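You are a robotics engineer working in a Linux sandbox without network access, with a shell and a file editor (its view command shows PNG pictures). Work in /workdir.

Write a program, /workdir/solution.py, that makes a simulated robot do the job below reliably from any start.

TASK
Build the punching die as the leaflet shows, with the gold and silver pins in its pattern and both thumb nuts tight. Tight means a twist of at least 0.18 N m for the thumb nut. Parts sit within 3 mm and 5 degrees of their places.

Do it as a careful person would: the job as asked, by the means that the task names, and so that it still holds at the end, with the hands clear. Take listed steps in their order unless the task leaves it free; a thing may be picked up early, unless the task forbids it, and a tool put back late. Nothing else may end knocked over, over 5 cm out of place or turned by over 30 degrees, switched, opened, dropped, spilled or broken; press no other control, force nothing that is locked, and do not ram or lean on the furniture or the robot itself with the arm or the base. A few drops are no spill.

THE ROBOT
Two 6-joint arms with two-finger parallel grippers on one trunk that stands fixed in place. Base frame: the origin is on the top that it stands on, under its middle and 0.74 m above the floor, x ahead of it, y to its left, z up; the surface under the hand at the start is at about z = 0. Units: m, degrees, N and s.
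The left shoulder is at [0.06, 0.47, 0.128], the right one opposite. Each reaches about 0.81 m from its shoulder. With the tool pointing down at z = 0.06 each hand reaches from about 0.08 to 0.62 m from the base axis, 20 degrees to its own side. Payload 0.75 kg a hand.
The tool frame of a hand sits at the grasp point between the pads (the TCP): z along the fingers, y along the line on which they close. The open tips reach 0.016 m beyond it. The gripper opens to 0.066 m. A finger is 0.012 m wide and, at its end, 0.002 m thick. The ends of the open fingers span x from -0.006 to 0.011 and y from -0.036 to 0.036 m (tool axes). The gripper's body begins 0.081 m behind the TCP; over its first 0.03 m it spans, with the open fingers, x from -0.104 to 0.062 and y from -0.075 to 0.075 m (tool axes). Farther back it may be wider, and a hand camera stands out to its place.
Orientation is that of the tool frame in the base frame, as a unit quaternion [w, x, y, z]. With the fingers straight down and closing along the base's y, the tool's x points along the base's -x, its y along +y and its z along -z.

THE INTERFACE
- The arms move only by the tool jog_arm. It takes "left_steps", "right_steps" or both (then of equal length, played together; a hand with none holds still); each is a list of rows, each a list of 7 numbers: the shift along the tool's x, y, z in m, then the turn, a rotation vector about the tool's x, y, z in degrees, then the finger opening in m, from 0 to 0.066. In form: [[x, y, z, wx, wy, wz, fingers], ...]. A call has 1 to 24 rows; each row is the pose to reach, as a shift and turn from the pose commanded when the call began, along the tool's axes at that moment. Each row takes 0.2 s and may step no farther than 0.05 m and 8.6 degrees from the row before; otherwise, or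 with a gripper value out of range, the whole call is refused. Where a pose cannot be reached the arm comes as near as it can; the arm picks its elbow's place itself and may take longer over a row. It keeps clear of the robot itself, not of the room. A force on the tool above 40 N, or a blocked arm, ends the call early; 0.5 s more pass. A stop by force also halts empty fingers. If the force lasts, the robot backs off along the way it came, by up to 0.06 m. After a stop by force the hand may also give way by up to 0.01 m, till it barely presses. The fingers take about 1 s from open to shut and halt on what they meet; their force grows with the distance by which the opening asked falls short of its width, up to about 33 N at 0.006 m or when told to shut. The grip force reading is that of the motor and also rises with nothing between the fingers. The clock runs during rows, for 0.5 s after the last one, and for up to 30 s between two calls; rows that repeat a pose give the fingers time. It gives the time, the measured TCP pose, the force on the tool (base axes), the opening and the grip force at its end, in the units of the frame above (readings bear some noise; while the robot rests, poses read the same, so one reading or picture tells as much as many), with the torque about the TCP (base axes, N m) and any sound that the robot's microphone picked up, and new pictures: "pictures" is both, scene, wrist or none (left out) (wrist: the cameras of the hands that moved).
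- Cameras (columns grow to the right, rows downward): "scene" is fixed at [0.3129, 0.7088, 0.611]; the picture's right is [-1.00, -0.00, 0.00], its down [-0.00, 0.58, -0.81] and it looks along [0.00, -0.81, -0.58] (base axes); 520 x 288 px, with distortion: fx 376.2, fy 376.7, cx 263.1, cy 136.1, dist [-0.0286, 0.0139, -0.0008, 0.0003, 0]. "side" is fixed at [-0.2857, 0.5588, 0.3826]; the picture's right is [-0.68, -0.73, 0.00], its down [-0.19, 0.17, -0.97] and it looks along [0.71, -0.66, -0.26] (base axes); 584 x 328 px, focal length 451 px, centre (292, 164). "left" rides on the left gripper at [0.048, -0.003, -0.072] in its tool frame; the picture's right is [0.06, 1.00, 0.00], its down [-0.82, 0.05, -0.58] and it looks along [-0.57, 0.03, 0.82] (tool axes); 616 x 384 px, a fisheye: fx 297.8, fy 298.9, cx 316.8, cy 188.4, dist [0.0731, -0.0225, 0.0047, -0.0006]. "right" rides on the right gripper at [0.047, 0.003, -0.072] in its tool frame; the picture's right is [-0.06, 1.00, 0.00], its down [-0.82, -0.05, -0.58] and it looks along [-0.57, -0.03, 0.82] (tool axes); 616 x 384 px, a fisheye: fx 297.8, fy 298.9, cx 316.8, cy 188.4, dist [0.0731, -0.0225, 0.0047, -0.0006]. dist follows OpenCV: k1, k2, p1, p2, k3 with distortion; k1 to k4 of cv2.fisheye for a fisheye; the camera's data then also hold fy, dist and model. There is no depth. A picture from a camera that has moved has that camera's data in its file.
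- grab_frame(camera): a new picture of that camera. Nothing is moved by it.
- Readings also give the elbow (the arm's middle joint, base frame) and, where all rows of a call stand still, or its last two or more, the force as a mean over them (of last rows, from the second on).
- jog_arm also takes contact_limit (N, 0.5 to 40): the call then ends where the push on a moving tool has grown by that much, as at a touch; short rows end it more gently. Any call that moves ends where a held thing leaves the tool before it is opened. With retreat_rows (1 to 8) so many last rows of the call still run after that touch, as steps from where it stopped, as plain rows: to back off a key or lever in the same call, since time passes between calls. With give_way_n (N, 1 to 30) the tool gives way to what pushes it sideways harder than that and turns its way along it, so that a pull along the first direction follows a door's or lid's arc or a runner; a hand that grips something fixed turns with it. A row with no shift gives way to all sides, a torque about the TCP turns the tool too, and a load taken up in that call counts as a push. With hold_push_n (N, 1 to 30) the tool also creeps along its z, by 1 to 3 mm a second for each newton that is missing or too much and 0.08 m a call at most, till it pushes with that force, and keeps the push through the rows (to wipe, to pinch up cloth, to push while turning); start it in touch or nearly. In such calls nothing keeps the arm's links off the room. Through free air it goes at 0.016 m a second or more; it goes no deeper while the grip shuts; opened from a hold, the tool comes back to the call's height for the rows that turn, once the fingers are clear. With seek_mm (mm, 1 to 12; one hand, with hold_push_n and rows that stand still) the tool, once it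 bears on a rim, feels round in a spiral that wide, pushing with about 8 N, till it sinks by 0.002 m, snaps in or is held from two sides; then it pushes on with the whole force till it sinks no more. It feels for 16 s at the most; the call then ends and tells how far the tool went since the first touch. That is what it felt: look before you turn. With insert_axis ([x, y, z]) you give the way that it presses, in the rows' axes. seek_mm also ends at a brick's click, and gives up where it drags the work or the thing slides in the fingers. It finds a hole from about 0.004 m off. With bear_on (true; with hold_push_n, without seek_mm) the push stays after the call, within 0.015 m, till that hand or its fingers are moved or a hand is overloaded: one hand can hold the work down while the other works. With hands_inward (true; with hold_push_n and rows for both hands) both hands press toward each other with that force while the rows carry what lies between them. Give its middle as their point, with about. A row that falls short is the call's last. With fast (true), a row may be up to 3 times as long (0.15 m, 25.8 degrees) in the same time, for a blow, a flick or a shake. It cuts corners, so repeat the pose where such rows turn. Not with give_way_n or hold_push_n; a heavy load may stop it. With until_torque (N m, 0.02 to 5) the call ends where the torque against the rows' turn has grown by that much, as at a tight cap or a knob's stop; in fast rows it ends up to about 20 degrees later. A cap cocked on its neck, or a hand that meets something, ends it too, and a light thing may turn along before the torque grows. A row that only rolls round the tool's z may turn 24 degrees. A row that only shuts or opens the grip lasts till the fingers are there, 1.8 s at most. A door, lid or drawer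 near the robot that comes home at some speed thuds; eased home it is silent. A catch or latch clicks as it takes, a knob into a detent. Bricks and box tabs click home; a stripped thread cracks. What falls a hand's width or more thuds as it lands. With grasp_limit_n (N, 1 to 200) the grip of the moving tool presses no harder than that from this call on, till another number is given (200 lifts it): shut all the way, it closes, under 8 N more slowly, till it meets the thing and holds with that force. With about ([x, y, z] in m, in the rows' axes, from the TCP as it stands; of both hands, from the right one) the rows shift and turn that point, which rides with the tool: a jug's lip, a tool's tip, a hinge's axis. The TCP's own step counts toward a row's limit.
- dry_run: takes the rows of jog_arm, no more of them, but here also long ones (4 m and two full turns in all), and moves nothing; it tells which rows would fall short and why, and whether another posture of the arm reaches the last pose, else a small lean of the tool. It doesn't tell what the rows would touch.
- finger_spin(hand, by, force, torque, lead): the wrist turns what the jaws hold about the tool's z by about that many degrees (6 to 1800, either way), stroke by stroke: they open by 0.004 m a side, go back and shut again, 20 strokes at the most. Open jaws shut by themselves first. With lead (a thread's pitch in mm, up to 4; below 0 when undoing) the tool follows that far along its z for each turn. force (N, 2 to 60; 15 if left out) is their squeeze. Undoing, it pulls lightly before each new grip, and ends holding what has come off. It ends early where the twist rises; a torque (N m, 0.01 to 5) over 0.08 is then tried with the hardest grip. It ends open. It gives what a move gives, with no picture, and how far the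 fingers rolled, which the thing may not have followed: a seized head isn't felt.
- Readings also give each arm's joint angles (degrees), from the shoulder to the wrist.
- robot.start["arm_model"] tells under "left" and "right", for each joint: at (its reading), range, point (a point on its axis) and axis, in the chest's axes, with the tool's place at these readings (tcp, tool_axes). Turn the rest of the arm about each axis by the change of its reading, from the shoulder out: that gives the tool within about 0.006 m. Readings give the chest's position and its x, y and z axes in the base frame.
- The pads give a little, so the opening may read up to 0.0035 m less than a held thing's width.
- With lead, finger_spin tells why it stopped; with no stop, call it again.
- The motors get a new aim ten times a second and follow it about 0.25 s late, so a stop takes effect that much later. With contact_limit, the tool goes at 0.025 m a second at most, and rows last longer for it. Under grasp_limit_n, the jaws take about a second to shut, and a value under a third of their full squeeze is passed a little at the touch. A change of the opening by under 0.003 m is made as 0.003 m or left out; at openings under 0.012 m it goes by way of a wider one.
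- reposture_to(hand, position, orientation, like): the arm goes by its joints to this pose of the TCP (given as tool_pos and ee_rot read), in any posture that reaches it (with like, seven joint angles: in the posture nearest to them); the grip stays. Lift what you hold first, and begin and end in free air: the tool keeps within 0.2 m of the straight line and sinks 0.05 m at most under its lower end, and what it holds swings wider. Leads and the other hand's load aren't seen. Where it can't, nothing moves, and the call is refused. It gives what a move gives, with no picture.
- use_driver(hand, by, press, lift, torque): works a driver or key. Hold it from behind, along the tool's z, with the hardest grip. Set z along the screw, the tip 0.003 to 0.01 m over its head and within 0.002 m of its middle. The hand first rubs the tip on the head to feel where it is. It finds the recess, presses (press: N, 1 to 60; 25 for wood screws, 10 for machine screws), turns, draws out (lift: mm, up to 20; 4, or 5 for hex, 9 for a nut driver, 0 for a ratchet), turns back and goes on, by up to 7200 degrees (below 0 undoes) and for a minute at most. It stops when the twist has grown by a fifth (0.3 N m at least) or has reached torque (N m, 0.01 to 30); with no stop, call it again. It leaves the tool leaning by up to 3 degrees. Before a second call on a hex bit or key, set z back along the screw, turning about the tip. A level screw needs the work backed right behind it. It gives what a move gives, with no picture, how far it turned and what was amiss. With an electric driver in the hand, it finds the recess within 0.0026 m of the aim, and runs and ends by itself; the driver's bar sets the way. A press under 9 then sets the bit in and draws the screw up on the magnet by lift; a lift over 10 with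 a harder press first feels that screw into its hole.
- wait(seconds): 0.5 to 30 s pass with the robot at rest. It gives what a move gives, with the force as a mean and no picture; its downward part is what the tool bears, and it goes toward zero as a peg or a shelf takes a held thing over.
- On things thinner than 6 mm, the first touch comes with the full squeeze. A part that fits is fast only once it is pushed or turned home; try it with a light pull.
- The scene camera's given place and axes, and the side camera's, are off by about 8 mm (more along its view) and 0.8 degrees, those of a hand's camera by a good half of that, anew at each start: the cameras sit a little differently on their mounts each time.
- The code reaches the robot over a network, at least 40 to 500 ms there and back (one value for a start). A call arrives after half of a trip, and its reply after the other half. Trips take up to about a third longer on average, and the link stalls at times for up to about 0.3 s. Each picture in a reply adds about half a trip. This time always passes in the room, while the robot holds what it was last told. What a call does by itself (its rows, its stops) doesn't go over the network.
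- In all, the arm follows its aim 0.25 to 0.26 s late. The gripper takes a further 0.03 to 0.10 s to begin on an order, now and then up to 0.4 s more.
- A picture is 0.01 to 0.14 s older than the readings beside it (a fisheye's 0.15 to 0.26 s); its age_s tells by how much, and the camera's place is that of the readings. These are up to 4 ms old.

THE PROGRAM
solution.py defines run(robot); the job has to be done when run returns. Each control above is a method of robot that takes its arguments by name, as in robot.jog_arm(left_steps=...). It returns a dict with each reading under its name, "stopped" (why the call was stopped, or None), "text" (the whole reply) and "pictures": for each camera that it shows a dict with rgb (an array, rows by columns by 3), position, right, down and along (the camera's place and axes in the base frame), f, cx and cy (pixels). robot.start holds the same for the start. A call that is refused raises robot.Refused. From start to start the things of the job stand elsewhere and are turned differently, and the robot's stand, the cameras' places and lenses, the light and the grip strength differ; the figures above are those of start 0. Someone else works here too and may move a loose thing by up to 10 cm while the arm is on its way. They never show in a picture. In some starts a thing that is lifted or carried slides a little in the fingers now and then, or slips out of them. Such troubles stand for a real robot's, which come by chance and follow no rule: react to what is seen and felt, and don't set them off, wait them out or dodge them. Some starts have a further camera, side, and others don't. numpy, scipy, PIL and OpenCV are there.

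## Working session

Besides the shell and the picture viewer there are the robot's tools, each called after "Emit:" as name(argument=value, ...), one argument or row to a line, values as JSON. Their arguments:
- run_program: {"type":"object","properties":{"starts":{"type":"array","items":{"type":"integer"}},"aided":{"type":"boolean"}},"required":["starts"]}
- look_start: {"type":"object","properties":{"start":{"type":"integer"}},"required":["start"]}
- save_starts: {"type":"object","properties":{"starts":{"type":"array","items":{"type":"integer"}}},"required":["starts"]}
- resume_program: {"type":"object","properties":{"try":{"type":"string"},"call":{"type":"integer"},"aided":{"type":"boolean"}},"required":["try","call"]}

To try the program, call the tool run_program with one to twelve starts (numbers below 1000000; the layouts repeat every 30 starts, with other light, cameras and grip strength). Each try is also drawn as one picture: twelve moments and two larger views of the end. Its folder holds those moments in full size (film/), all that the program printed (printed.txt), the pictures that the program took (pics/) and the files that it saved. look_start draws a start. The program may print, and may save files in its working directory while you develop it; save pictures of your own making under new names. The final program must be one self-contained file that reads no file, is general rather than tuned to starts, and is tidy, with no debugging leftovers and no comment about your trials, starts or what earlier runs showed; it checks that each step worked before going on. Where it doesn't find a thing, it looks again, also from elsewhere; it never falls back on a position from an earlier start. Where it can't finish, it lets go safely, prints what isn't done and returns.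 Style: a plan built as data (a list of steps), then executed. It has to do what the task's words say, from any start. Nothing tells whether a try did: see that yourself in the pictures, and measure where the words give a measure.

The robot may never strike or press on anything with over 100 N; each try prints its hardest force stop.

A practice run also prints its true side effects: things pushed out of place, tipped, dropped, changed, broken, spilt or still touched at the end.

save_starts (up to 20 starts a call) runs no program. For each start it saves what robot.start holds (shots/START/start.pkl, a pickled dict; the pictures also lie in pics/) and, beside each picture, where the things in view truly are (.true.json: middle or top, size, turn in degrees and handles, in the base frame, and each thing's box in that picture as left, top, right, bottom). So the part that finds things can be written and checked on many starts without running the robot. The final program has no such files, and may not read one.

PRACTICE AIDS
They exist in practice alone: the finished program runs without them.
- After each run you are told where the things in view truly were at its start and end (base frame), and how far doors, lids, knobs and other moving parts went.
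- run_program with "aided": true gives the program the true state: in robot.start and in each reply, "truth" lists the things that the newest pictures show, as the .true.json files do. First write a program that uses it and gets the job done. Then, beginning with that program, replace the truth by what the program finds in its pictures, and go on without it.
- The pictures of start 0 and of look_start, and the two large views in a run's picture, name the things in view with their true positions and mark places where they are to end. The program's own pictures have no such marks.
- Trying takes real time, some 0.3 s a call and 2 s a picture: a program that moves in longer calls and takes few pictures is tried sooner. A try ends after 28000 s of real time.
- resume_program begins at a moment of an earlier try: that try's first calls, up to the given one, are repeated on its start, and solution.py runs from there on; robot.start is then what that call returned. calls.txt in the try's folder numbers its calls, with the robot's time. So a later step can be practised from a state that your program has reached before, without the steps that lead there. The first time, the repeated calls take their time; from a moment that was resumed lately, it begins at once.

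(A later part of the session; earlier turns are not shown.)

```bash
cd /workdir && cat src/a_geom.py src/e_arm.py
```

```text
"""Build the punching die of the leaflet with two soft arms and their hand cameras.

Lengths are in mm and angles in degrees; only the calls to the robot use metres.
A pose is a 4 x 4 matrix, a twist is a small shift followed by a rotation vector.
"""
import cv2
import numpy as np
from scipy.spatial.transform import Rotation

DEG = np.pi / 180


class Trouble(Exception):
    """A step cannot be finished."""


# ---------------------------------------------------------------- poses

def pose(place=(0, 0, 0), axes=np.eye(3)):
    T = np.eye(4)
    T[:3, :3], T[:3, 3] = axes, place
    return T


def twist(x):
    return pose(x[:3], cv2.Rodrigues(np.asarray(x[3:], float) * DEG)[0])


def untwist(T):
    return np.r_[T[:3, 3], Rotation.from_matrix(T[:3, :3]).as_rotvec(degrees=True)]


def shift(x=0, y=0, z=0):
    return pose((x, y, z))


def turn(x=0, y=0, z=0):
    return twist((0, 0, 0, x, y, z))


def flat(x, y, z, yaw=0):
    return twist((x, y, z, 0, 0, yaw))


def yaw_of(T):
    return np.arctan2(T[1, 0], T[0, 0]) / DEG


def lean_of(T):
    return np.arccos(np.clip(T[2, 2], -1, 1)) / DEG


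def inverse(T):
    return pose(-T[:3, :3].T @ T[:3, 3], T[:3, :3].T)


def carry(T, points):
    return np.asarray(points, float) @ T[:3, :3].T + T[:3, 3]


def adjoint(T):
    """Matrix that takes a twist of frame T to the same motion in T's parent frame."""
    A = np.zeros((6, 6))
    A[:3, :3] = A[3:, 3:] = T[:3, :3]
    A[:3, 3:] = np.cross(T[:3, 3], T[:3, :3].T).T * DEG
    return A


def between(start, end, part):
    axes = (start @ twist(untwist(inverse(start) @ end) * part))[:3, :3]
    return pose(start[:3, 3] + (end[:3, 3] - start[:3, 3]) * part, axes)


DOWN = turn(y=180)


# ---------------------------------------------------------------- the arm's links

UPPER_ARM, FOREARM, WRIST_TO_TOOL = np.array([59.55, 0, 300]), 300, 200
LINKS = ((shift(), 2), (shift(), 1), (shift(*UPPER_ARM) @ turn(y=-90), 1),
         (shift(x=FOREARM), 0), (shift(), 1), (shift(), 0))
FLANGE = shift(x=WRIST_TO_TOOL) @ turn(y=90)
JOINT_RANGE = np.array([[-75.5, -100, 18, -170, 8, -168], [75.5, 68, 172, 170, 122, 168]])


def chain(shoulder, angles):
    """The tool's pose, and the twist that each joint gives it per degree."""
    T, twists = shift(*shoulder), []
    for (link, axis), angle in zip(LINKS, angles):
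        T = T @ link @ turn(*np.eye(3)[axis] * angle)
        twists.append(np.r_[np.cross(T[:3, 3], T[:3, axis]) * DEG, T[:3, axis]])
    return T @ FLANGE, np.array(twists).T


def joint_angles(shoulder, T):
    """Angles, elbow up, that put the tool at T; None beyond the arm's length."""
    wrist = T[:3, 3] - T[:3, 2] * WRIST_TO_TOOL - shoulder
    upper, span = np.linalg.norm(UPPER_ARM), np.linalg.norm(wrist)
    if not 100 < span < upper + FOREARM:
        return None
    bend = np.arccos((span ** 2 - upper ** 2 - FOREARM ** 2) / (2 * upper * FOREARM)) / DEG
    rise = np.arccos((span ** 2 + upper ** 2 - FOREARM ** 2) / (2 * upper * span)) / DEG
    crank = np.arctan2(UPPER_ARM[0], UPPER_ARM[2]) / DEG
    yaw = np.arctan2(wrist[1], wrist[0]) / DEG
    lift = np.arccos(wrist[2] / span) / DEG - rise - crank
    forearm = turn(z=yaw) @ turn(y=lift + bend + crank - 90)
    rest = (inverse(forearm) @ T @ inverse(FLANGE))[:3, :3]
    return np.r_[yaw, lift, bend + crank, Rotation.from_matrix(rest).as_euler('XYX', degrees=True)]


# ---------------------------------------------------------------- the arms

CAMERA_MOUNTS = {'left': (47.4, -2.9, -71.9, -28.11, -26.41, 83.63),
                 'right': (47.6, 2.8, -71.9, -26.88, -28.55, 90.2)}
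JOINT_SCATTER = np.array([0.08, 0.12, 0.18, 0.1, 0.16, 0.14])
SHOULDER, ROLL = np.eye(6)[[1, 5]]
SWING = 150                    # how far the last joint rolls either way
OPEN = 66
TRUNK = 100                    # no hand comes nearer than this to the robot's own axis


class Arm:
    """An arm with soft joints: each is told an angle that makes up for its sag and for its friction's drag."""

    def __init__(self, robot, world, name):
        self.robot, self.world, self.name = robot, world, name
        self.side = 1 if name == 'left' else -1
        self.joints = Joints(world, (60, 470 * self.side, 128))
        self.hand = Frame(world, self.joints, shift())
        self.camera = Frame(world, self.hand, twist(CAMERA_MOUNTS[name]))
        self.sag = np.array([0, 1.28, 0.32, 0, 0, -0.05])
        self.drag = np.array([0.14, 1.18, 0.48, 0.18, 0.25, 0.2])
        self.read(robot.start)
        strays = self.effect(self.hand.pose()[:3, 3]) / np.array([[6], [6], [3]])
        certainty = np.diag(np.array([1.5, 1.3, 1.3, 2.5, 2, 2]) ** -2) + strays.T @ strays
        world.doubt[self.joints.index, self.joints.index] = np.linalg.inv(certainty)
        self.told, self.grip = self.joints.angles.copy(), OPEN
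        self.in_step, self.last_look = False, None

    def read(self, reply):
        """Take in a reply; the tool's pose refines the coarse joint readings."""
        axes = Rotation.from_quat(np.roll(reply[self.name + '_ee_rot'], -1)).as_matrix()
        tool = pose(np.array(reply[self.name + '_tool_pos']) * 1000, axes)
        angles = np.delete(reply[self.name + '_joint angles'], 2) * (-self.side, 1, 1, -self.side, 1, -self.side)
        T, twists = chain(self.joints.shoulder, angles)
        effect, miss = adjoint(inverse(T)) @ twists, untwist(inverse(T) @ tool)
        self.joints.angles = angles + np.linalg.solve(effect.T @ effect + 2 * np.eye(6), effect.T @ miss)
        self.opening = reply[self.name + '_grip_width'] * 1000
        if np.abs(miss).max() > 3: log('BAD READ', miss)  #D
        return reply

    def angles_for(self, T):
        """Joint readings at which the hand truly is at T; None if it cannot get there."""
        angles = joint_angles(self.joints.shoulder, T @ inverse(self.hand.offset))
        if angles is not None and np.hypot(*T[:2, 3]) > TRUNK:
            angles -= self.joints.offset
            if ((angles > JOINT_RANGE[0]) & (angles < JOINT_RANGE[1])).all():
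                return angles
        return None

    def reach(self, T):
        angles = self.angles_for(T)
        if angles is None:
            raise Trouble(f'a place is beyond the reach of the {self.name} arm')
        return angles

    def get_in_step(self):
        """Give an absolute order, so that later relative rows start from a known pose."""
        self.told = self.joints.angles - self.sag
        T = chain(self.joints.shoulder, self.told)[0]
        x, y, z, w = Rotation.from_matrix(T[:3, :3]).as_quat().tolist()
        self.read(self.robot.reposture_to(hand=self.name, position=(T[:3, 3] / 1000).tolist(),
                                          orientation=[w, x, y, z]))
        self.in_step = True

    def jog(self, moves, pictures='none'):
        """Send twists of the tool as the rows of one call."""
        rows = [[*(move[:3] / 1000).tolist(), *move[3:].tolist(), float(self.grip) / 1000] for move in moves]
        reply = self.read(self.robot.jog_arm(**{self.name + '_steps': rows}, pictures=pictures))
        if reply['stopped'] or 'out of reach' in reply['text']:
            self.told, self.in_step = self.joints.angles.copy(), False
            raise Trouble(f'the {self.name} arm stopped early ({reply["stopped"] or "out of reach"})')
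        return reply

    def play(self, orders):
        """Go through a list of joint orders."""
        rows, before = [], self.told
        for order in orders:
            move = untwist(inverse(chain(self.joints.shoulder, before)[0]) @ chain(self.joints.shoulder, order)[0])
            count = int(max(np.linalg.norm(move[:3]) / 45, np.linalg.norm(move[3:]) / 8)) + 1
            rows.extend(np.linspace(before, order, count + 1)[1:])
            before = order
        for first in range(0, len(rows), 24):
            batch, origin = rows[first:first + 24], inverse(chain(self.joints.shoulder, self.told)[0])
            before = self.joints.angles  #D
            self.jog([untwist(origin @ chain(self.joints.shoulder, row)[0]) for row in batch])
            reply = self.robot.last  #D
            self.told = batch[-1]
            MOVES.append(dict(hand=self.name, before=before, rows=batch, after=self.joints.angles, grip=self.grip, w=self.opening, call=self.robot.count, t=reply['time_s'], F=reply[self.name + '_ft_force'], held=[t.kind.name for t in self.world.things if t.base is self.hand]))  #D

    def follow(self, path, free=True):
        """Run along a list of joint angles; in free air, learn sag and drag from where that ends."""
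        at, way, orders = self.joints.angles, np.zeros(6), []
        for angles in path:
            moves = np.abs(angles - at) > 0.03
            way, at = np.where(moves, np.sign(angles - at), way), np.where(moves, angles, at)
            orders.append(at - self.sag + way * self.drag)
        self.play(orders + orders[-1:])
        MOVES[-1].update(way=way, goal=at, free=free, sag=self.sag, drag=self.drag)  #D
        if free and self.in_step:
            lesson = np.clip(at - self.joints.angles, -0.6, 0.6) * 0.15
            self.sag, self.drag = self.sag - lesson * np.abs(way), np.clip(self.drag + lesson * way, 0.05, 2)

    def straight(self, start, end, pace):
        """Joint angles along a straight line, about pace mm apart and closer toward its end."""
        move = untwist(inverse(start) @ end)
        count = int(max(np.linalg.norm(move[:3]) / pace, np.linalg.norm(move[3:]) / 6) * 1.3) + 1
        return [self.reach(between(start, end, part)) for part in eased(count)]

    def slide(self, goal, pace=10, free=True):
        self.follow(self.straight(self.hand.pose(), goal, pace), free)

    def raised(self, T, level):
        """T lifted to a level, and drawn toward the middle of the arm's range as far as the reach demands."""
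        T = shift(z=max(level - T[2, 3], 0)) @ T
        inward = np.append((280, 360 * self.side) - T[:2, 3], 0)
        for part in np.arange(0, 1, 0.01):
            angles = self.angles_for(shift(*inward * part) @ T)
            if angles is not None and angles[2] > JOINT_RANGE[0, 2] + 10:
                return shift(*inward * part) @ T
        raise Trouble(f'the {self.name} arm cannot get over the work')

    def travel(self, goal, level):
        """Up to a level, across by the joints, and down to the goal."""
        start = self.hand.pose()
        up, over = self.raised(start, level), self.raised(goal, level)
        path = self.straight(start, up, 20) if up[2, 3] > start[2, 3] + 2 else []
        a, b = self.angles_for(up), self.angles_for(over)
        count = int(max(np.linalg.norm((up - over)[:3, 3]) / 25, np.abs(b - a).max() / 7) * 1.3) + 1
        path += [a + (b - a) * part for part in eased(count)]
        if over[2, 3] > goal[2, 3]:
            path += self.straight(over, goal, 20)
        self.follow(path)
        if not self.in_step:
            self.get_in_step()

    def effect(self, point):
        """How a point that rides with the hand moves per degree of each joint."""
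        twists = self.joints.sway()
        return twists[:3] + np.cross(twists[3:].T, point).T * DEG

    def hover(self, goal, height):
        """The pose from which a dip by that height leads to the goal."""
        arm_length = np.linalg.norm((goal[:3, 3] - self.joints.shoulder)[:2])
        angles = self.reach(goal) + self.joints.offset - SHOULDER * height / arm_length / DEG
        return chain(self.joints.shoulder, angles)[0] @ self.hand.offset

    def aim(self, goal, points, within, height, tries):
        """Hover so that a dip takes points that ride with the hand to their places at the goal.

        The joints move in small jumps, so only those are moved that are worth their scatter.
        """
        places = carry(goal, points)
        weights = np.r_[np.tile((1, 1, 0.3), len(places)) / np.sqrt(len(places)), np.multiply((0.6, 0.6, 0.1), within)]
        for _ in range(tries):
            now = self.hand.pose()
            at, slant = carry(now, points), goal[:3, :3] @ untwist(inverse(now) @ goal)[3:]
            effect = np.vstack([*map(self.effect, at), self.joints.sway()[3:]])
            miss = np.r_[(places - at).ravel(), slant]
            fall, above = -effect[2:-3:3].mean(0), -miss[2:-3:3].mean()
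            miss -= effect[:, 1] * above / fall[1]
            effect -= np.outer(effect[:, 1], fall / fall[1])
            log('  aim', miss, above)  #D
            miss, effect = miss * weights, effect * weights[:, None]
            if np.linalg.norm(miss[:-3]) < within and np.linalg.norm(miss) < 1.5 * within and above > height - 2:
                return
            scatter, best = ((effect * JOINT_SCATTER) ** 2).sum(0) * 0.3, (np.inf, None)
            for used in np.indices((2, 1, 2, 2, 2, 2)).reshape(6, -1).T:
                step = np.linalg.solve((effect * used).T @ (effect * used) + 0.02 * np.eye(6), used * (miss @ effect))
                best = min(best, (((miss - effect @ step) ** 2).sum() + scatter @ used, step), key=lambda b: b[0])
            step = best[1]
            if not -1.5 < above - fall @ step - height < 3:
                step[1] = (above - fall @ step - height) / fall[1]
            log('     step', step)  #D
            self.follow([self.joints.angles + step])

    def dip(self, depth, slack=0.7, push=4):
        """Lower the hand by the shoulder alone: the other joints stay stuck, so it does not stray.

        Gives what is left of the depth; a hand that is held up is told to go push mm farther.
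        """
        start, fall = self.joints.angles, -self.effect(self.hand.pose()[:3, 3])[2]
        order = start - self.sag + SHOULDER * self.drag
        told = np.linspace(0, depth - 2, int(abs(depth) / 3) + 2)[1:]
        while True:
            self.play([order + SHOULDER * part / fall[1] for part in (*told, told[-1])])
            left = depth - (self.joints.angles - start) @ fall
            log('  dip', depth, 'told', told[-1], 'left', left)  #D
            if left < slack or told[-1] >= depth + push:
                return left
            told = [min(told[-1] + max(left, 1), depth + push)]

    def shake_down(self, depth):
        """Lower the hand while it sways by a few mm, so that what it holds finds its way; give how far it sank."""
        start, fall, rows = self.joints.angles, -self.effect(self.hand.pose()[:3, 3])[2], np.arange(1, 24)
        orders = start - self.sag + SHOULDER * self.drag + np.outer(rows / 23, SHOULDER * depth / fall[1])
        orders[:, 0] += 0.4 * np.sin(2 * np.pi * rows * 4 / 23)
        orders[:, 4] += 0.8 * np.sin(2 * np.pi * rows * 6 / 23)
        self.play([*orders, orders[-1]])
        return (self.joints.angles - start) @ fall

        self.grip = opening
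        self.play([self.joints.angles - self.sag] * 2)

    def roll_to(self, angle):
        """Turn the last joint alone; give the torque, in N m, with which it then bears clockwise."""
        way = angle - self.told[5]
        parts = np.linspace(0, way, int(abs(way) / 22) + 2)[1:]
        reply = self.jog(np.outer([*parts, way], ROLL))
        self.told = self.told + ROLL * way
        return -np.dot(reply[self.name + '_moment'], chain(self.joints.shoulder, self.joints.angles)[0][:3, 2])

    def view(self):
        """Take a picture. The hand's unexplained error is partly new wherever it has moved."""
        picture = self.jog([np.zeros(6)], 'wrist')['pictures'][self.name]
        now, keep = self.hand.pose(), 0
        if self.last_look is not None:
            move = untwist(inverse(self.last_look) @ now)
            keep = 0.98 * np.exp(-np.linalg.norm(move[:3]) / 400 - np.linalg.norm(move[3:]) / 150)
        self.hand.offset, self.last_look = twist(untwist(self.hand.offset) * keep), now
        self.world.fade(self.hand, keep)
        self.world.loosen(self.hand, np.sqrt(1 - keep ** 2) * np.array([1, 1, 1, 0.25, 0.25, 0.25]))
        view = View(picture, self.camera)
        view.mask_fingers(self.opening)
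        view.call = self.robot.count; view.opening = self.opening  #D
        return view


def eased(count):
    """Parts of a way, with a soft start and stop."""
    parts = np.arange(1, count + 1) / count
    return parts - np.sin(2 * np.pi * parts) / (4 * np.pi)
```

```bash
cd /workdir && cat src/b_shape.py src/c_map.py
```

```text
# ---------------------------------------------------------------- shapes

class Shape:
    """Points along the edges of a body.

    boxes are (length, width, bottom, top), cylinders (x, y, radius, bottom, top) and
    their chamfers at the bottom and the top,
    holes and rims (x, y, radius, height); a hole is darker than the face around it.
    lines are (start, end, count) and show from all sides.
    """

    def __init__(self, boxes=(), cylinders=(), holes=(), rims=(), lines=()):
        self.boxes = np.array([[[-a / 2, -b / 2, c], [a / 2, b / 2, d]] for a, b, c, d in boxes])
        self.cylinders, unit, rows, flanks = [], np.eye(3), [], []

        def add(points, step, face, other_face, dark=0):
            columns = [np.broadcast_to(v, points.shape) for v in (points, step, face, other_face)]
            rows.append(np.c_[(*columns, np.full(len(points), dark))])

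        def line(start, end, count, face, other_face):
            step = np.subtract(end, start) / count
            add(start + step * (np.arange(count)[:, None] + 0.5), step, face, other_face)

        def circle(x, y, radius, z):
            count = int(np.clip(radius * 3.5, 16, 40))
            angle = np.arange(count) * 2 * np.pi / count
            out = np.c_[np.cos(angle), np.sin(angle), np.zeros(count)]
            return out * radius + (x, y, z), np.cross(unit[2], out) * radius * angle[1], out

        for box in self.boxes:
            for i, j, k in ((0, 1, 2), (1, 2, 0), (2, 0, 1)):
                for u, v in ((0, 0), (0, 1), (1, 0), (1, 1)):
                    start = unit[j] * box[u, j] + unit[k] * box[v, k]
                    line(start + unit[i] * box[0, i], start + unit[i] * box[1, i],
                         int(max(3, (box[1, i] - box[0, i]) / 4)),
                         unit[j] * (2 * u - 1), unit[k] * (2 * v - 1))
        for x, y, radius, bottom, top, *chamfers in cylinders:
            for z, way, chamfer in zip((bottom, top), (-1, 1), chamfers):
                points, step, out = circle(x, y, radius, z - way * chamfer)
                add(points, step, out, way * unit[2] + out * (chamfer > 0))
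                if chamfer:
                    points, step, out = circle(x, y, radius - chamfer, z)
                    add(points, step, way * unit[2], way * unit[2] + out)
            bottom, top = bottom + chamfers[0], top - chamfers[1]
            self.cylinders.append((x, y, radius, bottom, top))
            count = int(max(3, (top - bottom) / 1.5))
            step = (top - bottom) / count
            flanks += [(x, y, radius, bottom + step * (i + 0.5), step, side)
                       for i in range(count) for side in (-1, 1)]
        for dark, circles in enumerate((rims, holes)):
            for ring in circles:
                add(*circle(*ring)[:2], unit[2], unit[2], dark)
        for start, end, count in lines:
            line(start, end, count, unit[2], -unit[2])
        self.rows, self.flanks = np.vstack(rows), np.array(flanks).reshape(-1, 6)

    def outline(self, eye):
        """Edge points that face the eye, the step to the next point, and which lie on a hole."""
        sight = eye - self.rows[:, :3]
        facing = np.maximum((sight * self.rows[:, 6:9]).sum(1), (sight * self.rows[:, 9:12]).sum(1))
        rows = self.rows[facing > 0.18 * np.linalg.norm(sight, axis=1)]
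        x, y, radius, z, step, side = self.flanks.T
        reach = np.hypot(eye[0] - x, eye[1] - y) + 1e-9
        angle = np.arctan2(eye[1] - y, eye[0] - x) + side * np.arccos(np.minimum(radius / reach, 1))
        flanks = np.c_[x + radius * np.cos(angle), y + radius * np.sin(angle), z]
        return (np.vstack([rows[:, :3], flanks]), np.vstack([rows[:, 3:6], np.outer(step, (0, 0, 1))]),
                np.r_[rows[:, 12], 0 * z] > 0)

    def hides(self, points, eye, skin=0.15):
        """Which points cannot be seen from the eye because of this shape."""
        way, hidden = eye - points, np.zeros(len(points), bool)
        way[np.abs(way) < 1e-6] = 1e-6
        for low, high in self.boxes:
            a, b = (low + skin - points) / way, (high - skin - points) / way
            enter, leave = np.minimum(a, b).max(1), np.maximum(a, b).min(1)
            hidden |= (leave > np.maximum(enter, 0)) & (enter < 1)
        for x, y, radius, bottom, top in self.cylinders:
            off, square = points[:, :2] - (x, y), (way[:, :2] ** 2).sum(1)
            middle = -(off * way[:, :2]).sum(1) / square
            half = np.sqrt(np.maximum(middle ** 2 - ((off ** 2).sum(1) - (radius - skin) ** 2) / square, 0))
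            a, b = (bottom + skin - points[:, 2]) / way[:, 2], (top - skin - points[:, 2]) / way[:, 2]
            enter = np.maximum(middle - half, np.minimum(a, b))
            leave = np.minimum(middle + half, np.maximum(a, b))
            hidden |= (leave > np.maximum(enter, 0)) & (enter < 1)
        return hidden

    def distance(self, points):
        """How far the nearest of the points is from this shape; below zero inside it."""
        gaps = [np.maximum(low - points, points - high) for low, high in self.boxes]
        gaps += [np.c_[np.hypot(*(points[:, :2] - (x, y)).T) - radius,
                       np.maximum(bottom - points[:, 2], points[:, 2] - top)]
                 for x, y, radius, bottom, top in self.cylinders]
        return min((np.linalg.norm(np.maximum(g, 0), axis=1) + np.minimum(g.max(1), 0)).min() for g in gaps)


# Corners of the finger on the +y side in the tool frame, y counted from its pad.
FINGER_TIP = np.array([3.6, 0, 16])
FINGER = FINGER_TIP + np.array([[-25.17, 5.49, -56], [-4.87, -0.1, 0], [4.87, -0.05, 0],
                                [4.87, 2.22, 0], [16.61, 26.78, -58]])


def finger_corners(opening):
    return [(FINGER + (0, opening / 2, 0)) * (1, side, 1) for side in (-1, 1)]


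def gripper_points(opening):
    """Points over the fingers, the camera and the underside of the gripper, in the tool frame."""
    up, a, b, side = (v.ravel() for v in np.meshgrid((0, 6, 14, 24, 36, 50, 62, 76, 90), (0, 0.5, 1),
                                                     (0, 0.33, 0.67, 1), (-1, 1)))
    thickness = np.interp(up, (0, 55, 62), (2.2, 26, 42))
    fingers = np.c_[-4.9 - 0.36 * up + a * (9.8 + 0.56 * up), side * (opening / 2 + b * thickness), -up]
    camera = [(x, y, -84) for x in (30, 44, 58) for y in (-21, -7, 7, 21)]
    body = [(x, y, -97) for x in np.linspace(-108, 58, 12) for y in np.linspace(-75, 75, 11)]
    return np.vstack([fingers, camera, body]) + FINGER_TIP


def finger_shape(opening):
    lines = []
    for far, tip_far, tip_near, tip_outer, near in finger_corners(opening):
        for a, b, start, end, count in ((tip_outer, near, 0.03, 0.75, 40), (tip_far, far, 0.06, 0.75, 40),
                                        (tip_near, tip_far, 0.15, 0.85, 10)):
            lines.append((a + (b - a) * start, a + (b - a) * end, count))
    return Shape(lines=lines)


# ---------------------------------------------------------------- pictures

class View:
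    """One picture of a hand's fisheye camera; free marks what the fingers leave in sight."""

    def __init__(self, picture, camera):
        self.image = picture['rgb'].astype(np.float32)
        self.height, self.width = self.image.shape[:2]
        self.focal = np.array([picture['f'], picture['fy']])
        self.centre = np.array([picture['cx'], picture['cy']])
        self.lens = np.r_[np.array(picture['dist'])[::-1], 1]
        self.camera, self.free, self.layers = camera, np.ones((self.height, self.width), bool), {}

    def project(self, points):
        """Pixels of points given in the camera's frame."""
        off = np.hypot(points[..., 0], points[..., 1]) + 1e-9
        angle = np.arctan2(off, points[..., 2])
        bent = angle * np.polyval(self.lens, np.minimum(angle, 1.5) ** 2)
        return points[..., :2] * (bent / off)[..., None] * self.focal + self.centre

    def pixels(self, points):
        return self.project(carry(inverse(self.camera.pose()), points))

    def shows(self, pixels, behind_fingers=True):
        u, v = np.moveaxis(np.round(pixels).astype(int), -1, 0)
        inside = (u > 3) & (u < self.width - 4) & (v > 3) & (v < self.height - 4)
        return inside & self.free[v * inside, u * inside] if behind_fingers else inside

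    def sample(self, pixels, image=None, smooth=cv2.INTER_LINEAR):
        return cv2.remap(self.image if image is None else image, pixels.astype(np.float32), None,
                         smooth, borderMode=cv2.BORDER_REPLICATE)

    def mask_fingers(self, opening):
        mask = np.zeros(self.free.shape, np.uint8)
        for side, corners in zip((-1, 1), finger_corners(opening)):
            corners[0] += (corners[0] - corners[1]) * 0.18
            corners[4] += (corners[3] - corners[4]) * 0.09
            rim = np.vstack([np.linspace(a, b, 8) for a, b in zip(corners, corners[1:])])
            rim = self.project(carry(inverse(self.camera.offset), rim))
            out = rim[-1, 0] + side * 900
            rim = np.vstack([rim, (out, rim[-1, 1] - 40), (out, 900), (rim[0, 0], 900)])
            cv2.fillPoly(mask, [np.round(rim).astype(np.int32)], 1)
        self.free = cv2.dilate(mask, np.ones((7, 7), np.uint8)) == 0

    def edge_layers(self, blur):
        """Strength of edges in eight directions, spread over blur pixels."""
        if not self.layers:
            smooth = cv2.GaussianBlur(self.image, (0, 0), 0.8)
            gx, gy = (cv2.Sobel(smooth, -1, i, 1 - i, scale=1 / 8) for i in (1, 0))
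            xx, xy, yy = (gx * gx).mean(2), (gx * gy).mean(2), (gy * gy).mean(2)
            self.layers[0] = []
            for angle in np.arange(8) * np.pi / 8:
                c, s = np.cos(angle), np.sin(angle)
                across = np.maximum(c * c * xx + 2 * c * s * xy + s * s * yy, 0)
                edge = np.maximum(np.sqrt(across) - 1.5 * np.sqrt(np.maximum(xx + yy - across, 0)) - 0.4, 0)
                self.layers[0].append((edge / (edge + 2.5)).astype(np.float32))
        if blur not in self.layers:
            disc = cv2.getStructuringElement(cv2.MORPH_ELLIPSE, (blur // 2 * 2 + 1,) * 2)
            layers = [cv2.GaussianBlur(cv2.dilate(e, disc), (0, 0), 0.6 * blur) for e in self.layers[0]]
            self.layers[blur] = np.pad(layers, ((0, 0), (1, 1), (1, 1)), constant_values=0.15)
        return self.layers[blur]

    def search(self, marks, motion, blurs, count=2500):
        """The x, in standard deviations, for which marks moved by motion @ x lie best on edges."""
        chance, size = np.random.default_rng(0), motion.shape[2]
        mean, spread = np.zeros(size), np.eye(size)
        layer = np.round(np.arctan2(marks.normal[:, 1], marks.normal[:, 0]) / (np.pi / 8)).astype(np.int32) % 8
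        motion, start = motion.astype(np.float32), marks.pixel.astype(np.float32) + 1.5
        weight = (marks.weight / marks.weight.sum()).astype(np.float32)
        for blur in blurs:
            layers = self.edge_layers(blur)
            trials = (mean + chance.standard_normal((count, size)) @ spread.T).astype(np.float32)
            trials[0] = mean
            u, v = (np.clip(trials @ motion[:, i].T + start[:, i], 0, limit + 1).astype(np.int32)
                    for i, limit in enumerate((self.width, self.height)))
            score = layers.ravel()[(layer * (self.height + 2) + v) * (self.width + 2) + u] @ weight
            best = trials[np.argsort(0.002 * (trials ** 2).sum(1) - score)[:count // 40]]
            mean = (best[0] + best[:8].mean(0)) / 2
            spread = np.linalg.cholesky((best - mean).T @ (best - mean) * 1.2 / len(best)
                                        + 0.03 * spread @ spread.T + 1e-8 * np.eye(size))
        return best[0].astype(float)

    def nearest_edges(self, marks, reach):
        """Distance along each mark's normal to the best edge within reach, and that edge's strength."""
        steps = np.arange(-reach - 1.5, reach + 1.6, 0.5)
        across = marks.pixel[:, None] + marks.normal[:, None] * steps[:, None]
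        along = (marks.normal[:, ::-1] * (1, -1) * np.where(marks.dark, 0.5, 1)[:, None])[:, None]
        colour = sum(self.sample(across + along * i, smooth=cv2.INTER_CUBIC) for i in (-1, 0, 1)) / 3
        slope = (colour[:, 4:] - colour[:, :-4] + colour[:, 3:-1] - colour[:, 1:-3]) / 3
        slope = np.where(marks.dark[:, None], slope.mean(2), np.sqrt((slope ** 2).mean(2)))
        before, here, after, steps = slope[:, :-2], slope[:, 1:-1], slope[:, 2:], steps[3:-3]
        peaks = np.where((here >= before) & (here > after) & (here > 1), here, 0)
        best = np.arange(len(peaks)), (np.sqrt(peaks) * np.exp(-1.4 * (steps / reach) ** 2)).argmax(1)
        curve = np.minimum(before[best] - 2 * here[best] + after[best], -1e-6)
        fine = np.clip(0.25 * (before[best] - after[best]) / curve, -0.5, 0.5)
        return steps[best[1]] + fine, peaks[best]


# ---------------------------------------------------------------- the map

class Frame:
    """A pose relative to a base frame (None is the table), with six uncertain numbers."""

    def __init__(self, world, base, offset):
        self.base, self.offset, self.index = base, offset, world.enrol(self)

    def pose(self):
        return self.offset if self.base is None else self.base.pose() @ self.offset

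    def nudge(self, x):
        self.offset = self.offset @ twist(x)

    def sway(self):
        """Twist, in the table's frame, per unit of each of the six numbers."""
        return adjoint(self.pose())

    def rides_on(self, other):
        return self is other or (self.base is not None and self.base.rides_on(other))


class Joints(Frame):
    """An arm's tool; its six numbers are the errors of the joint readings."""

    def __init__(self, world, shoulder):
        super().__init__(world, None, np.zeros(6))
        self.shoulder, self.angles = np.array(shoulder, float), np.zeros(6)

    def pose(self):
        return chain(self.shoulder, self.angles + self.offset)[0]

    def nudge(self, x):
        self.offset = self.offset + x

    def sway(self):
        return chain(self.shoulder, self.angles + self.offset)[1]


class Thing(Frame):
    """A body of some kind, with its origin under its middle.

    home is what it stood on and where, before it was picked up; torques are those that a nut has borne.
    """

    def __init__(self, world, kind, base=None, offset=shift()):
        super().__init__(world, base, offset)
        self.kind, self.known, self.fallen, self.home, self.torques = kind, False, False, None, ()
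        world.things.append(self)


class Marks:
    """The edge points of some things that a view should show, and how the map moves them."""

    def __init__(self, world, view, things):
        camera, hand = view.camera.pose(), view.camera.base
        to_camera, camera_sway, found = inverse(camera), world.sway(view.camera), []
        blockers = [(t.kind.shape, inverse(t.pose())) for t in world.things if t.known or t in things]
        for number, thing in enumerate(things):
            T = thing.pose()
            points, steps, dark = thing.kind.shape.outline(carry(inverse(T), camera[:3, 3]))
            points, steps = carry(T, points), steps @ T[:3, :3].T
            seen = np.flatnonzero(view.shows(view.pixels(points), not thing.rides_on(hand)))
            for shape, to_shape in blockers:
                seen = seen[~shape.hides(carry(to_shape, points[seen]), carry(to_shape, camera[:3, 3]))]
            points, steps = points[seen], steps[seen]
            pixel = view.project(carry(to_camera, points))
            by_shift = np.stack([view.project(carry(to_camera, points + axis * 0.01)) - pixel
                                 for axis in np.eye(3)], 2) * 100
            by_twist = np.concatenate([by_shift, np.cross(points[:, None], by_shift) * DEG], 2)
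            found.append((pixel, np.einsum('nij,nj->ni', by_shift, steps), dark[seen],
                          by_twist @ (world.sway(thing) - camera_sway), np.full(len(seen), number)))
        self.pixel, step, self.dark, self.motion, self.owner = (np.concatenate(c) for c in zip(*found))
        length = np.linalg.norm(step, axis=1) + 1e-9
        self.normal = step[:, ::-1] * (-1, 1) / length[:, None]
        self.weight = np.minimum(length / 3, 1) * np.where(self.dark, 2, 1)

    def thin(self, count):
        keep = slice(None, None, len(self.pixel) // count + 1)
        for name, values in vars(self).items():
            setattr(self, name, values[keep])
        return self


class World:
    """Where everything is and how well that is known: a Kalman filter fed with edges."""

    def __init__(self):
        self.frames, self.things, self.doubt = [], [], np.zeros((0, 0))

    def enrol(self, frame):
        self.frames.append(frame)
        self.doubt = np.pad(self.doubt, (0, 6))
        return slice(len(self.doubt) - 6, len(self.doubt))

    def sway(self, frame):
        sway = np.zeros((6, len(self.doubt)))
        while frame is not None:
            sway[:, frame.index], frame = frame.sway(), frame.base
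        return sway

    def nudge(self, x):
        for frame in self.frames:
            if x[frame.index].any():
                frame.nudge(x[frame.index])

    def save(self):
        return [(f.base, f.offset) for f in self.frames], self.doubt.copy()

    def restore(self, saved):
        for frame, (base, offset) in zip(self.frames, saved[0]):
            frame.base, frame.offset = base, offset
        self.doubt = saved[1].copy()

    def fade(self, frame, keep):
        self.doubt[frame.index] *= keep
        self.doubt[:, frame.index] *= keep

    def loosen(self, frame, sigmas, about=None):
        """Add doubt about a frame, given along its own axes or those of the pose about."""
        A = np.eye(6) if about is None else adjoint(inverse(frame.pose()) @ about)
        self.doubt[frame.index, frame.index] += A @ np.diag(np.square(sigmas)) @ A.T

    def put(self, thing, base, T, sigmas, about=None):
        """Say that a thing is at T and from now on moves with base."""
        thing.base, thing.offset, thing.known = base, T if base is None else inverse(base.pose()) @ T, True
        self.fade(thing, 0)
        self.loosen(thing, sigmas, about)

    def root(self):
        values, vectors = np.linalg.eigh(self.doubt)
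        return vectors[:, values > 1e-9] * np.sqrt(values[values > 1e-9])

    def anchor(self, view, thing, sigma):
        """Take it that a thing shows within sigma pixels of where the map has it."""
        motion = Marks(self, view, [thing]).motion
        rows = motion.reshape(-1, len(self.doubt)) @ (root := self.root())
        certainty = np.eye(root.shape[1]) + rows.T @ rows * 2 / (max(len(motion), 1) * sigma ** 2)
        self.doubt = root @ np.linalg.solve(certainty, root.T)

    def fit(self, view, things):
        """Move the map so that the things lie on the view's edges; give the share of each that does.

        The others ride on the first, so they vouch for it where they cover it up.
        """
        root = self.root()
        total = np.zeros(root.shape[1])
        for scale in (1.2, 0.25):
            marks = Marks(self, view, things).thin(450)
            if len(marks.pixel) < 12:
                return np.zeros(len(things))
            motion = marks.motion @ root * scale
            rows = motion.reshape(-1, len(total))
            values, vectors = np.linalg.eigh(rows.T @ rows / len(motion))
            sizes, ways = np.sqrt(np.abs(values[::-1])), vectors.T[::-1]
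            if sizes[0] > 1:
                ways = ways[sizes > 0.4][:10]
                blurs = [b for b in (16, 12, 8, 8, 4, 4, 2, 2) if b <= max(sizes[0] * 0.7, 2)]
                step = view.search(marks, motion @ ways.T, blurs) @ ways * scale
                self.nudge(root @ step)
                total += step
        for reach in (4, 3, 2, 2):
            marks = Marks(self, view, things)
            if len(marks.pixel) < 12:
                return np.zeros(len(things))
            miss, strength = view.nearest_edges(marks, reach)
            rows, step = np.einsum('ni,nij->nj', marks.normal, marks.motion) @ root, 0 * total
            for _ in range(3):
                left = miss - rows @ step
                weight = marks.weight * np.minimum(strength / 10, 1) / (1 + (left * 2.5 / reach) ** 2) ** 2
                certainty = np.eye(len(total)) + rows.T @ (rows * weight[:, None])
                step = np.linalg.solve(certainty, rows.T @ (weight * miss) - total)
            self.nudge(root @ step)
            total += step
        self.doubt = root @ np.linalg.solve(certainty, root.T)
        hit = (np.abs(miss - rows @ step) < 0.9) * np.clip(strength / 2 - 0.5, 0, 1) * marks.weight
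        self.last = marks, hit, total  #D
        hits, full = (np.bincount(marks.owner * 2 + marks.dark, w, 2 * len(things)).reshape(-1, 2)
                      for w in (hit, marks.weight))
        shares = np.minimum(hits[:, 0] / (full[:, 0] + 2), (hits[:, 1] + 8) / (full[:, 1] + 8) + 0.1)
        shares[0] = max(shares[0], np.average(shares, weights=full.sum(1)))
        return shares


# ---------------------------------------------------------------- finding things

# Log ratios red : green and blue : green, counted from those of the table; glare makes them paler.
HUES = {'table': [(0, 0)], 'grey': [(0.14, 0.15)], 'wood': [(0.4, -0.18), (0.24, -0.05)],
        'blue': [(-0.22, 0.55), (-0.05, 0.4)], 'red': [(1.1, 0.1)]}
FAR_OFF = 1200                 # a small thing loses a whole point of its score this far from where it last was
CELL = 2
CELLS = np.moveaxis(np.mgrid[60:640:CELL, -580:500:CELL], 0, -1)


def colour_map(view, height):
    """For each colour, how much each cell of the work area has it (-1 to 1; 0 where unseen)."""
    pixels = view.pixels(np.dstack([CELLS, np.full(CELLS.shape[:2], height)]))
    eye = view.camera.pose()[:3, 3]
    seen = view.shows(pixels) & (np.linalg.norm(CELLS - eye[:2], axis=2) < 1.2 * eye[2])
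    if seen.sum() < 100:
        return None
    red, green, blue = np.moveaxis(np.log(view.sample(pixels, cv2.blur(view.image, (2, 2))) + 6), -1, 0)
    tone, clipped = np.dstack([red - green, blue - green]), np.log(261) - green[..., None]
    greenness = -tone[seen].sum(1)
    table = np.median(tone[seen][greenness >= np.median(greenness)], 0)

    def likeness(hue):
        lost = np.maximum(table + hue - clipped, 0)
        return 1 / (((table + hue - lost - tone) ** 2 + 0.1 * lost ** 2).sum(2) + 0.002) ** 2

    like = {name: sum(map(likeness, hues)) for name, hues in HUES.items()}
    total = sum(like.values())
    share = {name: value / total for name, value in like.items()}
    bare = share['table'] * seen
    brightness = green - cv2.blur(green * bare, (61, 61)) / (cv2.blur(bare, (61, 61)) + 1e-6)
    share['black'] = (1 - share['wood'] - share['blue'] - bare / 2) * np.clip(0.4 - brightness * 3, 0, 1)
    share['light'] = np.clip(share['grey'] * 2, 0, 1) * np.clip(0.6 + brightness * 3, 0, 1)
    return {name: ((2 * value - 1) * seen).astype(np.float32) for name, value in share.items()}


def circles(view, kind, height, near):
    """Scores and poses at which the round top of a thing of that kind may show; those near a place score higher."""
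    middles = np.c_[CELLS.reshape(-1, 2), np.full(CELLS.size // 2, height + kind.height)]
    middles = middles[view.shows(view.pixels(middles))]
    centres, layers, found = view.pixels(middles), view.edge_layers(2), []
    scores = -np.linalg.norm(middles[:, :2] - near, axis=1) / FAR_OFF
    for angle in range(0, 360, 20):
        rim = view.pixels(middles + carry(turn(z=angle), (kind.width / 2, 0, 0)))
        u, v = np.clip(rim + 1.5, 0, (view.width + 1, view.height + 1)).astype(int).T
        scores += layers[np.round(np.arctan2(*(rim - centres).T[::-1]) / (np.pi / 8)).astype(int) % 8, v, u] / 18
    while len(found) < 10 and scores.max(initial=0) > 0.3:
        best = scores.argmax()
        found.append((scores[best], shift(*middles[best, :2], height)))
        scores[np.linalg.norm(middles - middles[best], axis=1) < kind.width * 0.8] = 0
    return found


def patches(view, length, width, colour, base, height):
    """Poses at which a patch of that size and colour shows at a height over a base, best first."""
    colours = colour_map(view, base + height)
    if colours is None:
        return []
    half = int(length / 2 + 14) // CELL + 4
    x, y = (np.indices((2 * half + 1,) * 2) - half) * CELL
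    yaws, scores = np.arange(-90, 90, 3), []
    for yaw in yaws * DEG:
        along, across = x * np.cos(yaw) + y * np.sin(yaw), y * np.cos(yaw) - x * np.sin(yaw)
        outside = np.maximum(np.abs(along) - length / 2, np.abs(across) - width / 2)
        inner, border = outside < 0, (outside > 2) & (outside < 14)
        pattern = (inner / inner.sum() - border / border.sum()).astype(np.float32)
        scores.append(cv2.filter2D(colours[colour], -1, pattern, borderType=cv2.BORDER_CONSTANT))
    best, best_yaw, poses = np.max(scores, 0), yaws[np.argmax(scores, 0)], []
    while len(poses) < 3 and best.max() > 0.5:
        cell = np.unravel_index(best.argmax(), best.shape)
        poses.append(flat(*CELLS[cell], base, best_yaw[cell]))
        taken = carry(inverse(poses[-1]), np.dstack([CELLS, 0 * best]))
        best[(np.abs(taken[..., :2]) < (length * 0.7, width * 0.7)).all(2)] = 0
    return poses
```

```bash
cd /workdir && cp final_v45.py solution.py; cat dev/lying.py; cat dev/off.py; cat tools/ed.py; ls runs/040_start213 | head -20; ls runs/040_start213/film
```

```text
exec(open('/workdir/dev/off.py').read())
import re,time
def cases(r,lo,hi):
    F=fits(r);seen=set()
    for n,e in F.items():
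        if lo<=e['call']<=hi and e['call'] not in seen and len(e['things'])==1: seen.add(e['call']);yield e
def test(r,lo,hi,near,ims):
    for e in cases(r,lo,hi):
        job,v,th=recall(r,e);t=th[0]
        if not t.kind.round or t.base is not None: continue
        job.world.put(t,None,shift(*near,0),ON_TABLE);t.known=False;t.fallen=True;_TRUE.clear();t0=time.time()
        ok=job.spot(v,t);m=carry(t.pose(),t.kind.middle)
        al=sorted(_TRUE,key=lambda a:-a[0]);oth=[a for a in al if a[1] and (np.linalg.norm(carry(a[3],t.kind.middle)-m)>8 or abs(a[3][:3,2]@t.pose()[:3,2])<.9)]
        print(r,e['call'],t.kind,'cam z %.0f'%v.camera.pose()[2,3],ok,m.round(1),'lean %.0f'%lean_of(t.pose()),'best %.2f'%max([a[0] for a in al if a[1]],default=0),'other',[(round(float(a[0]),2),int(lean_of(a[3]))) for a in oth[:2]],'%d fits %.1fs'%(len(al),time.time()-t0))
        ims.append(draw(job,v,[t],.75,f"{r} {e['call']} {ok}"))
if __name__=='__main__':
    ims=[]
    for a in eval(sys.argv[1]): test(*a,ims)
    mont(ims[:16],'/workdir/v/m1.png',4)
import sys,os,glob;sys.path.insert(0,'/workdir/tools')
os.system('/workdir/build.py -o' if 0 else 'true')
_src=''.join(open(f).read() for f in sorted(glob.glob('/workdir/src/*.py')));open('/tmp/_all.py','w').write(_src)
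exec(compile(_src,'/tmp/_all.py','exec'))
from mont import mont
from plot import plot
from truth import truth
import json
_LINES=[]
def log(*a): _LINES.append(' '.join(map(str,a)))
class Fake:
    count=0
    def __init__(s,start): s.start=start
    def jog_arm(s,**k): return s.start
def start(s): return pickle.load(open(f'/workdir/shots/{s}/start.pkl','rb'))
def draw(job,view,things,scale=2,txt='',crop=None):
    im=cv2.resize(view.image[...,::-1].astype(np.uint8),None,fx=scale,fy=scale,interpolation=cv2.INTER_CUBIC)
    m=Marks(job.world,view,things)
    if len(m.pixel):
        d,st=view.nearest_edges(m,2)
        for u,a,b in zip(m.pixel,d,st): cv2.circle(im,tuple(np.round(((u+0.5)*scale-0.5)*16).astype(int).tolist()),int(7*scale**.7),(0,255,0) if abs(a)<.9 and b>2 else (255,0,255),-1,cv2.LINE_AA,4)
    if crop: im=im[int(crop[1]*scale):int(crop[3]*scale),int(crop[0]*scale):int(crop[2]*scale)].copy()
    cv2.putText(im,txt,(3,14),0,.5,(0,255,255),1)
    return im
def rundir(r): r=str(r).split('/')+['*'];return glob.glob(f'/workdir/runs/{int(r[0]):03d}_start{r[1]}')[0]
def fits(r):
    out={};f=open(rundir(r)+'/fits.pkl','rb')
    try:
        while True: e=pickle.loads(zlib.decompress(pickle.load(f)));out[e['n']]=e
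    except EOFError: return out
_S0=start(0)
def recall(r,e,base=0):
    job=Job(Fake(_S0));_load(job,e['state']);arm=job.arms[e['hand']]
    j=dict(_S0['pictures'][e['hand']]);j['rgb']=cv2.imread(rundir(r)+f"/v{e['call']}.png")[...,::-1].copy()
    v=View(j,arm.camera);v.mask_fingers(e['opening']);v.call=e['call'];v.opening=e['opening']
    return job,v,[job.world.frames[n] for n in e['things'] if isinstance(job.world.frames[n],Thing)]

def show(r,ns,out='/workdir/v/m1.png',cols=3,scale=0.85,crop=None,refit=True):
    F=fits(r);ims=[]
    for n in ns:
        job,v,th=recall(r,F[n]);sh=job.world.fit(v,th) if refit else [0]
        ims.append(draw(job,v,th,scale,f'#{n} c{v.call} {th[0].kind.name} {sh[0]:.2f}',crop))
    mont(ims,out,cols)
def sub(f,*pairs):
    p='/workdir/src/'+f;s=open(p).read()
    for a,b in zip(pairs[::2],pairs[1::2]):
        assert s.count(a)==1,(s.count(a),a)
        s=s.replace(a,b)
    open(p,'w').write(s)
calls.txt
checks.pkl
film
film.png
fits.pkl
log.txt
moves.pkl
pics
printed.txt
solution.py
v105.png
v107.png
v109.png
v112.png
v114.png
v116.png
v125.png
v127.png
v129.png
v13.png
00_0s.png
01_43s.png
02_78s.png
03_101s.png
04_148s.png
05_209s.png
06_295s.png
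07_408s.png
08_562s.png
09_657s.png
10_774s.png
11_865s.png
```

View /workdir/start0/pics/000_scene.png

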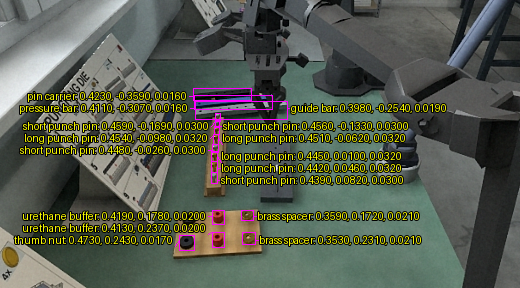

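```bash
cd /workdir && python3 - <<'E'
import json,glob,collections,numpy as np
d=collections.defaultdict(list)
for f in glob.glob('shots/*/pics/*scene*.true.json')+glob.glob('shots/*/pics/*side*.true.json'):
    j=json.load(open(f))
    for t in (j if isinstance(j,list) else j.get('things',j)):
        d[t['name']].append(t.get('middle') or t.get('top'))
for k,v in d.items():
    v=np.array(v);print(k,len(v),v.min(0),v.max(0))
E
ls tools dev exp; cat tools/mont.py
```

```text
dev:
ba.py
ba10.pkl
base0.py
cal_finger.py
col.py
dry.py
e1.py
e2.py
e3.py
e4.py
e5.py
e6.py
err.py
errs.pkl
fingers.pkl
kin.py
layouts.pkl
layouts.py
ld.py
lost.py
lying.py
mount.pkl
off.py
resp.py
shp.py
t1.py
t2.py
t3.py
tones.pkl
vis0.py
vis1.py
vis2.py

exp:
lean.py
ledge.py
mast.py
moved.py
nut.py
nut2.py

tools:
ctx.sh
ed.py
lint.py
mont.py
plot.py
summ.py
truth.py
import sys,cv2,numpy as np
def mont(files,out,cols,scale=1.0,label=True):
    ims=[]
    for f in files:
        im=cv2.imread(f) if isinstance(f,str) else f
        if im is None: im=np.zeros((100,100,3),np.uint8)
        if scale!=1: im=cv2.resize(im,None,fx=scale,fy=scale,interpolation=cv2.INTER_CUBIC if scale>1 else cv2.INTER_AREA)
        im=im.copy()
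        if label and isinstance(f,str): cv2.putText(im,f[-34:],(3,12),0,0.42,(0,255,255),1)
        ims.append(im)
    h=max(i.shape[0] for i in ims);w=max(i.shape[1] for i in ims)
    rows=(len(ims)+cols-1)//cols
    o=np.zeros((rows*h,cols*w,3),np.uint8)
    for k,i in enumerate(ims): o[k//cols*h:k//cols*h+i.shape[0],k%cols*w:k%cols*w+i.shape[1]]=i
    cv2.imwrite(out,o)
if __name__=='__main__':
    mont(sys.argv[4:],sys.argv[1],int(sys.argv[2]),float(sys.argv[3]))Traceback (most recent call last):
  File "<stdin>", line 8, in <module>
    return umr_minimum(a, axis, None, out, keepdims, initial, where)
TypeError: '<=' not supported between instances of 'NoneType' and 'NoneType'
```

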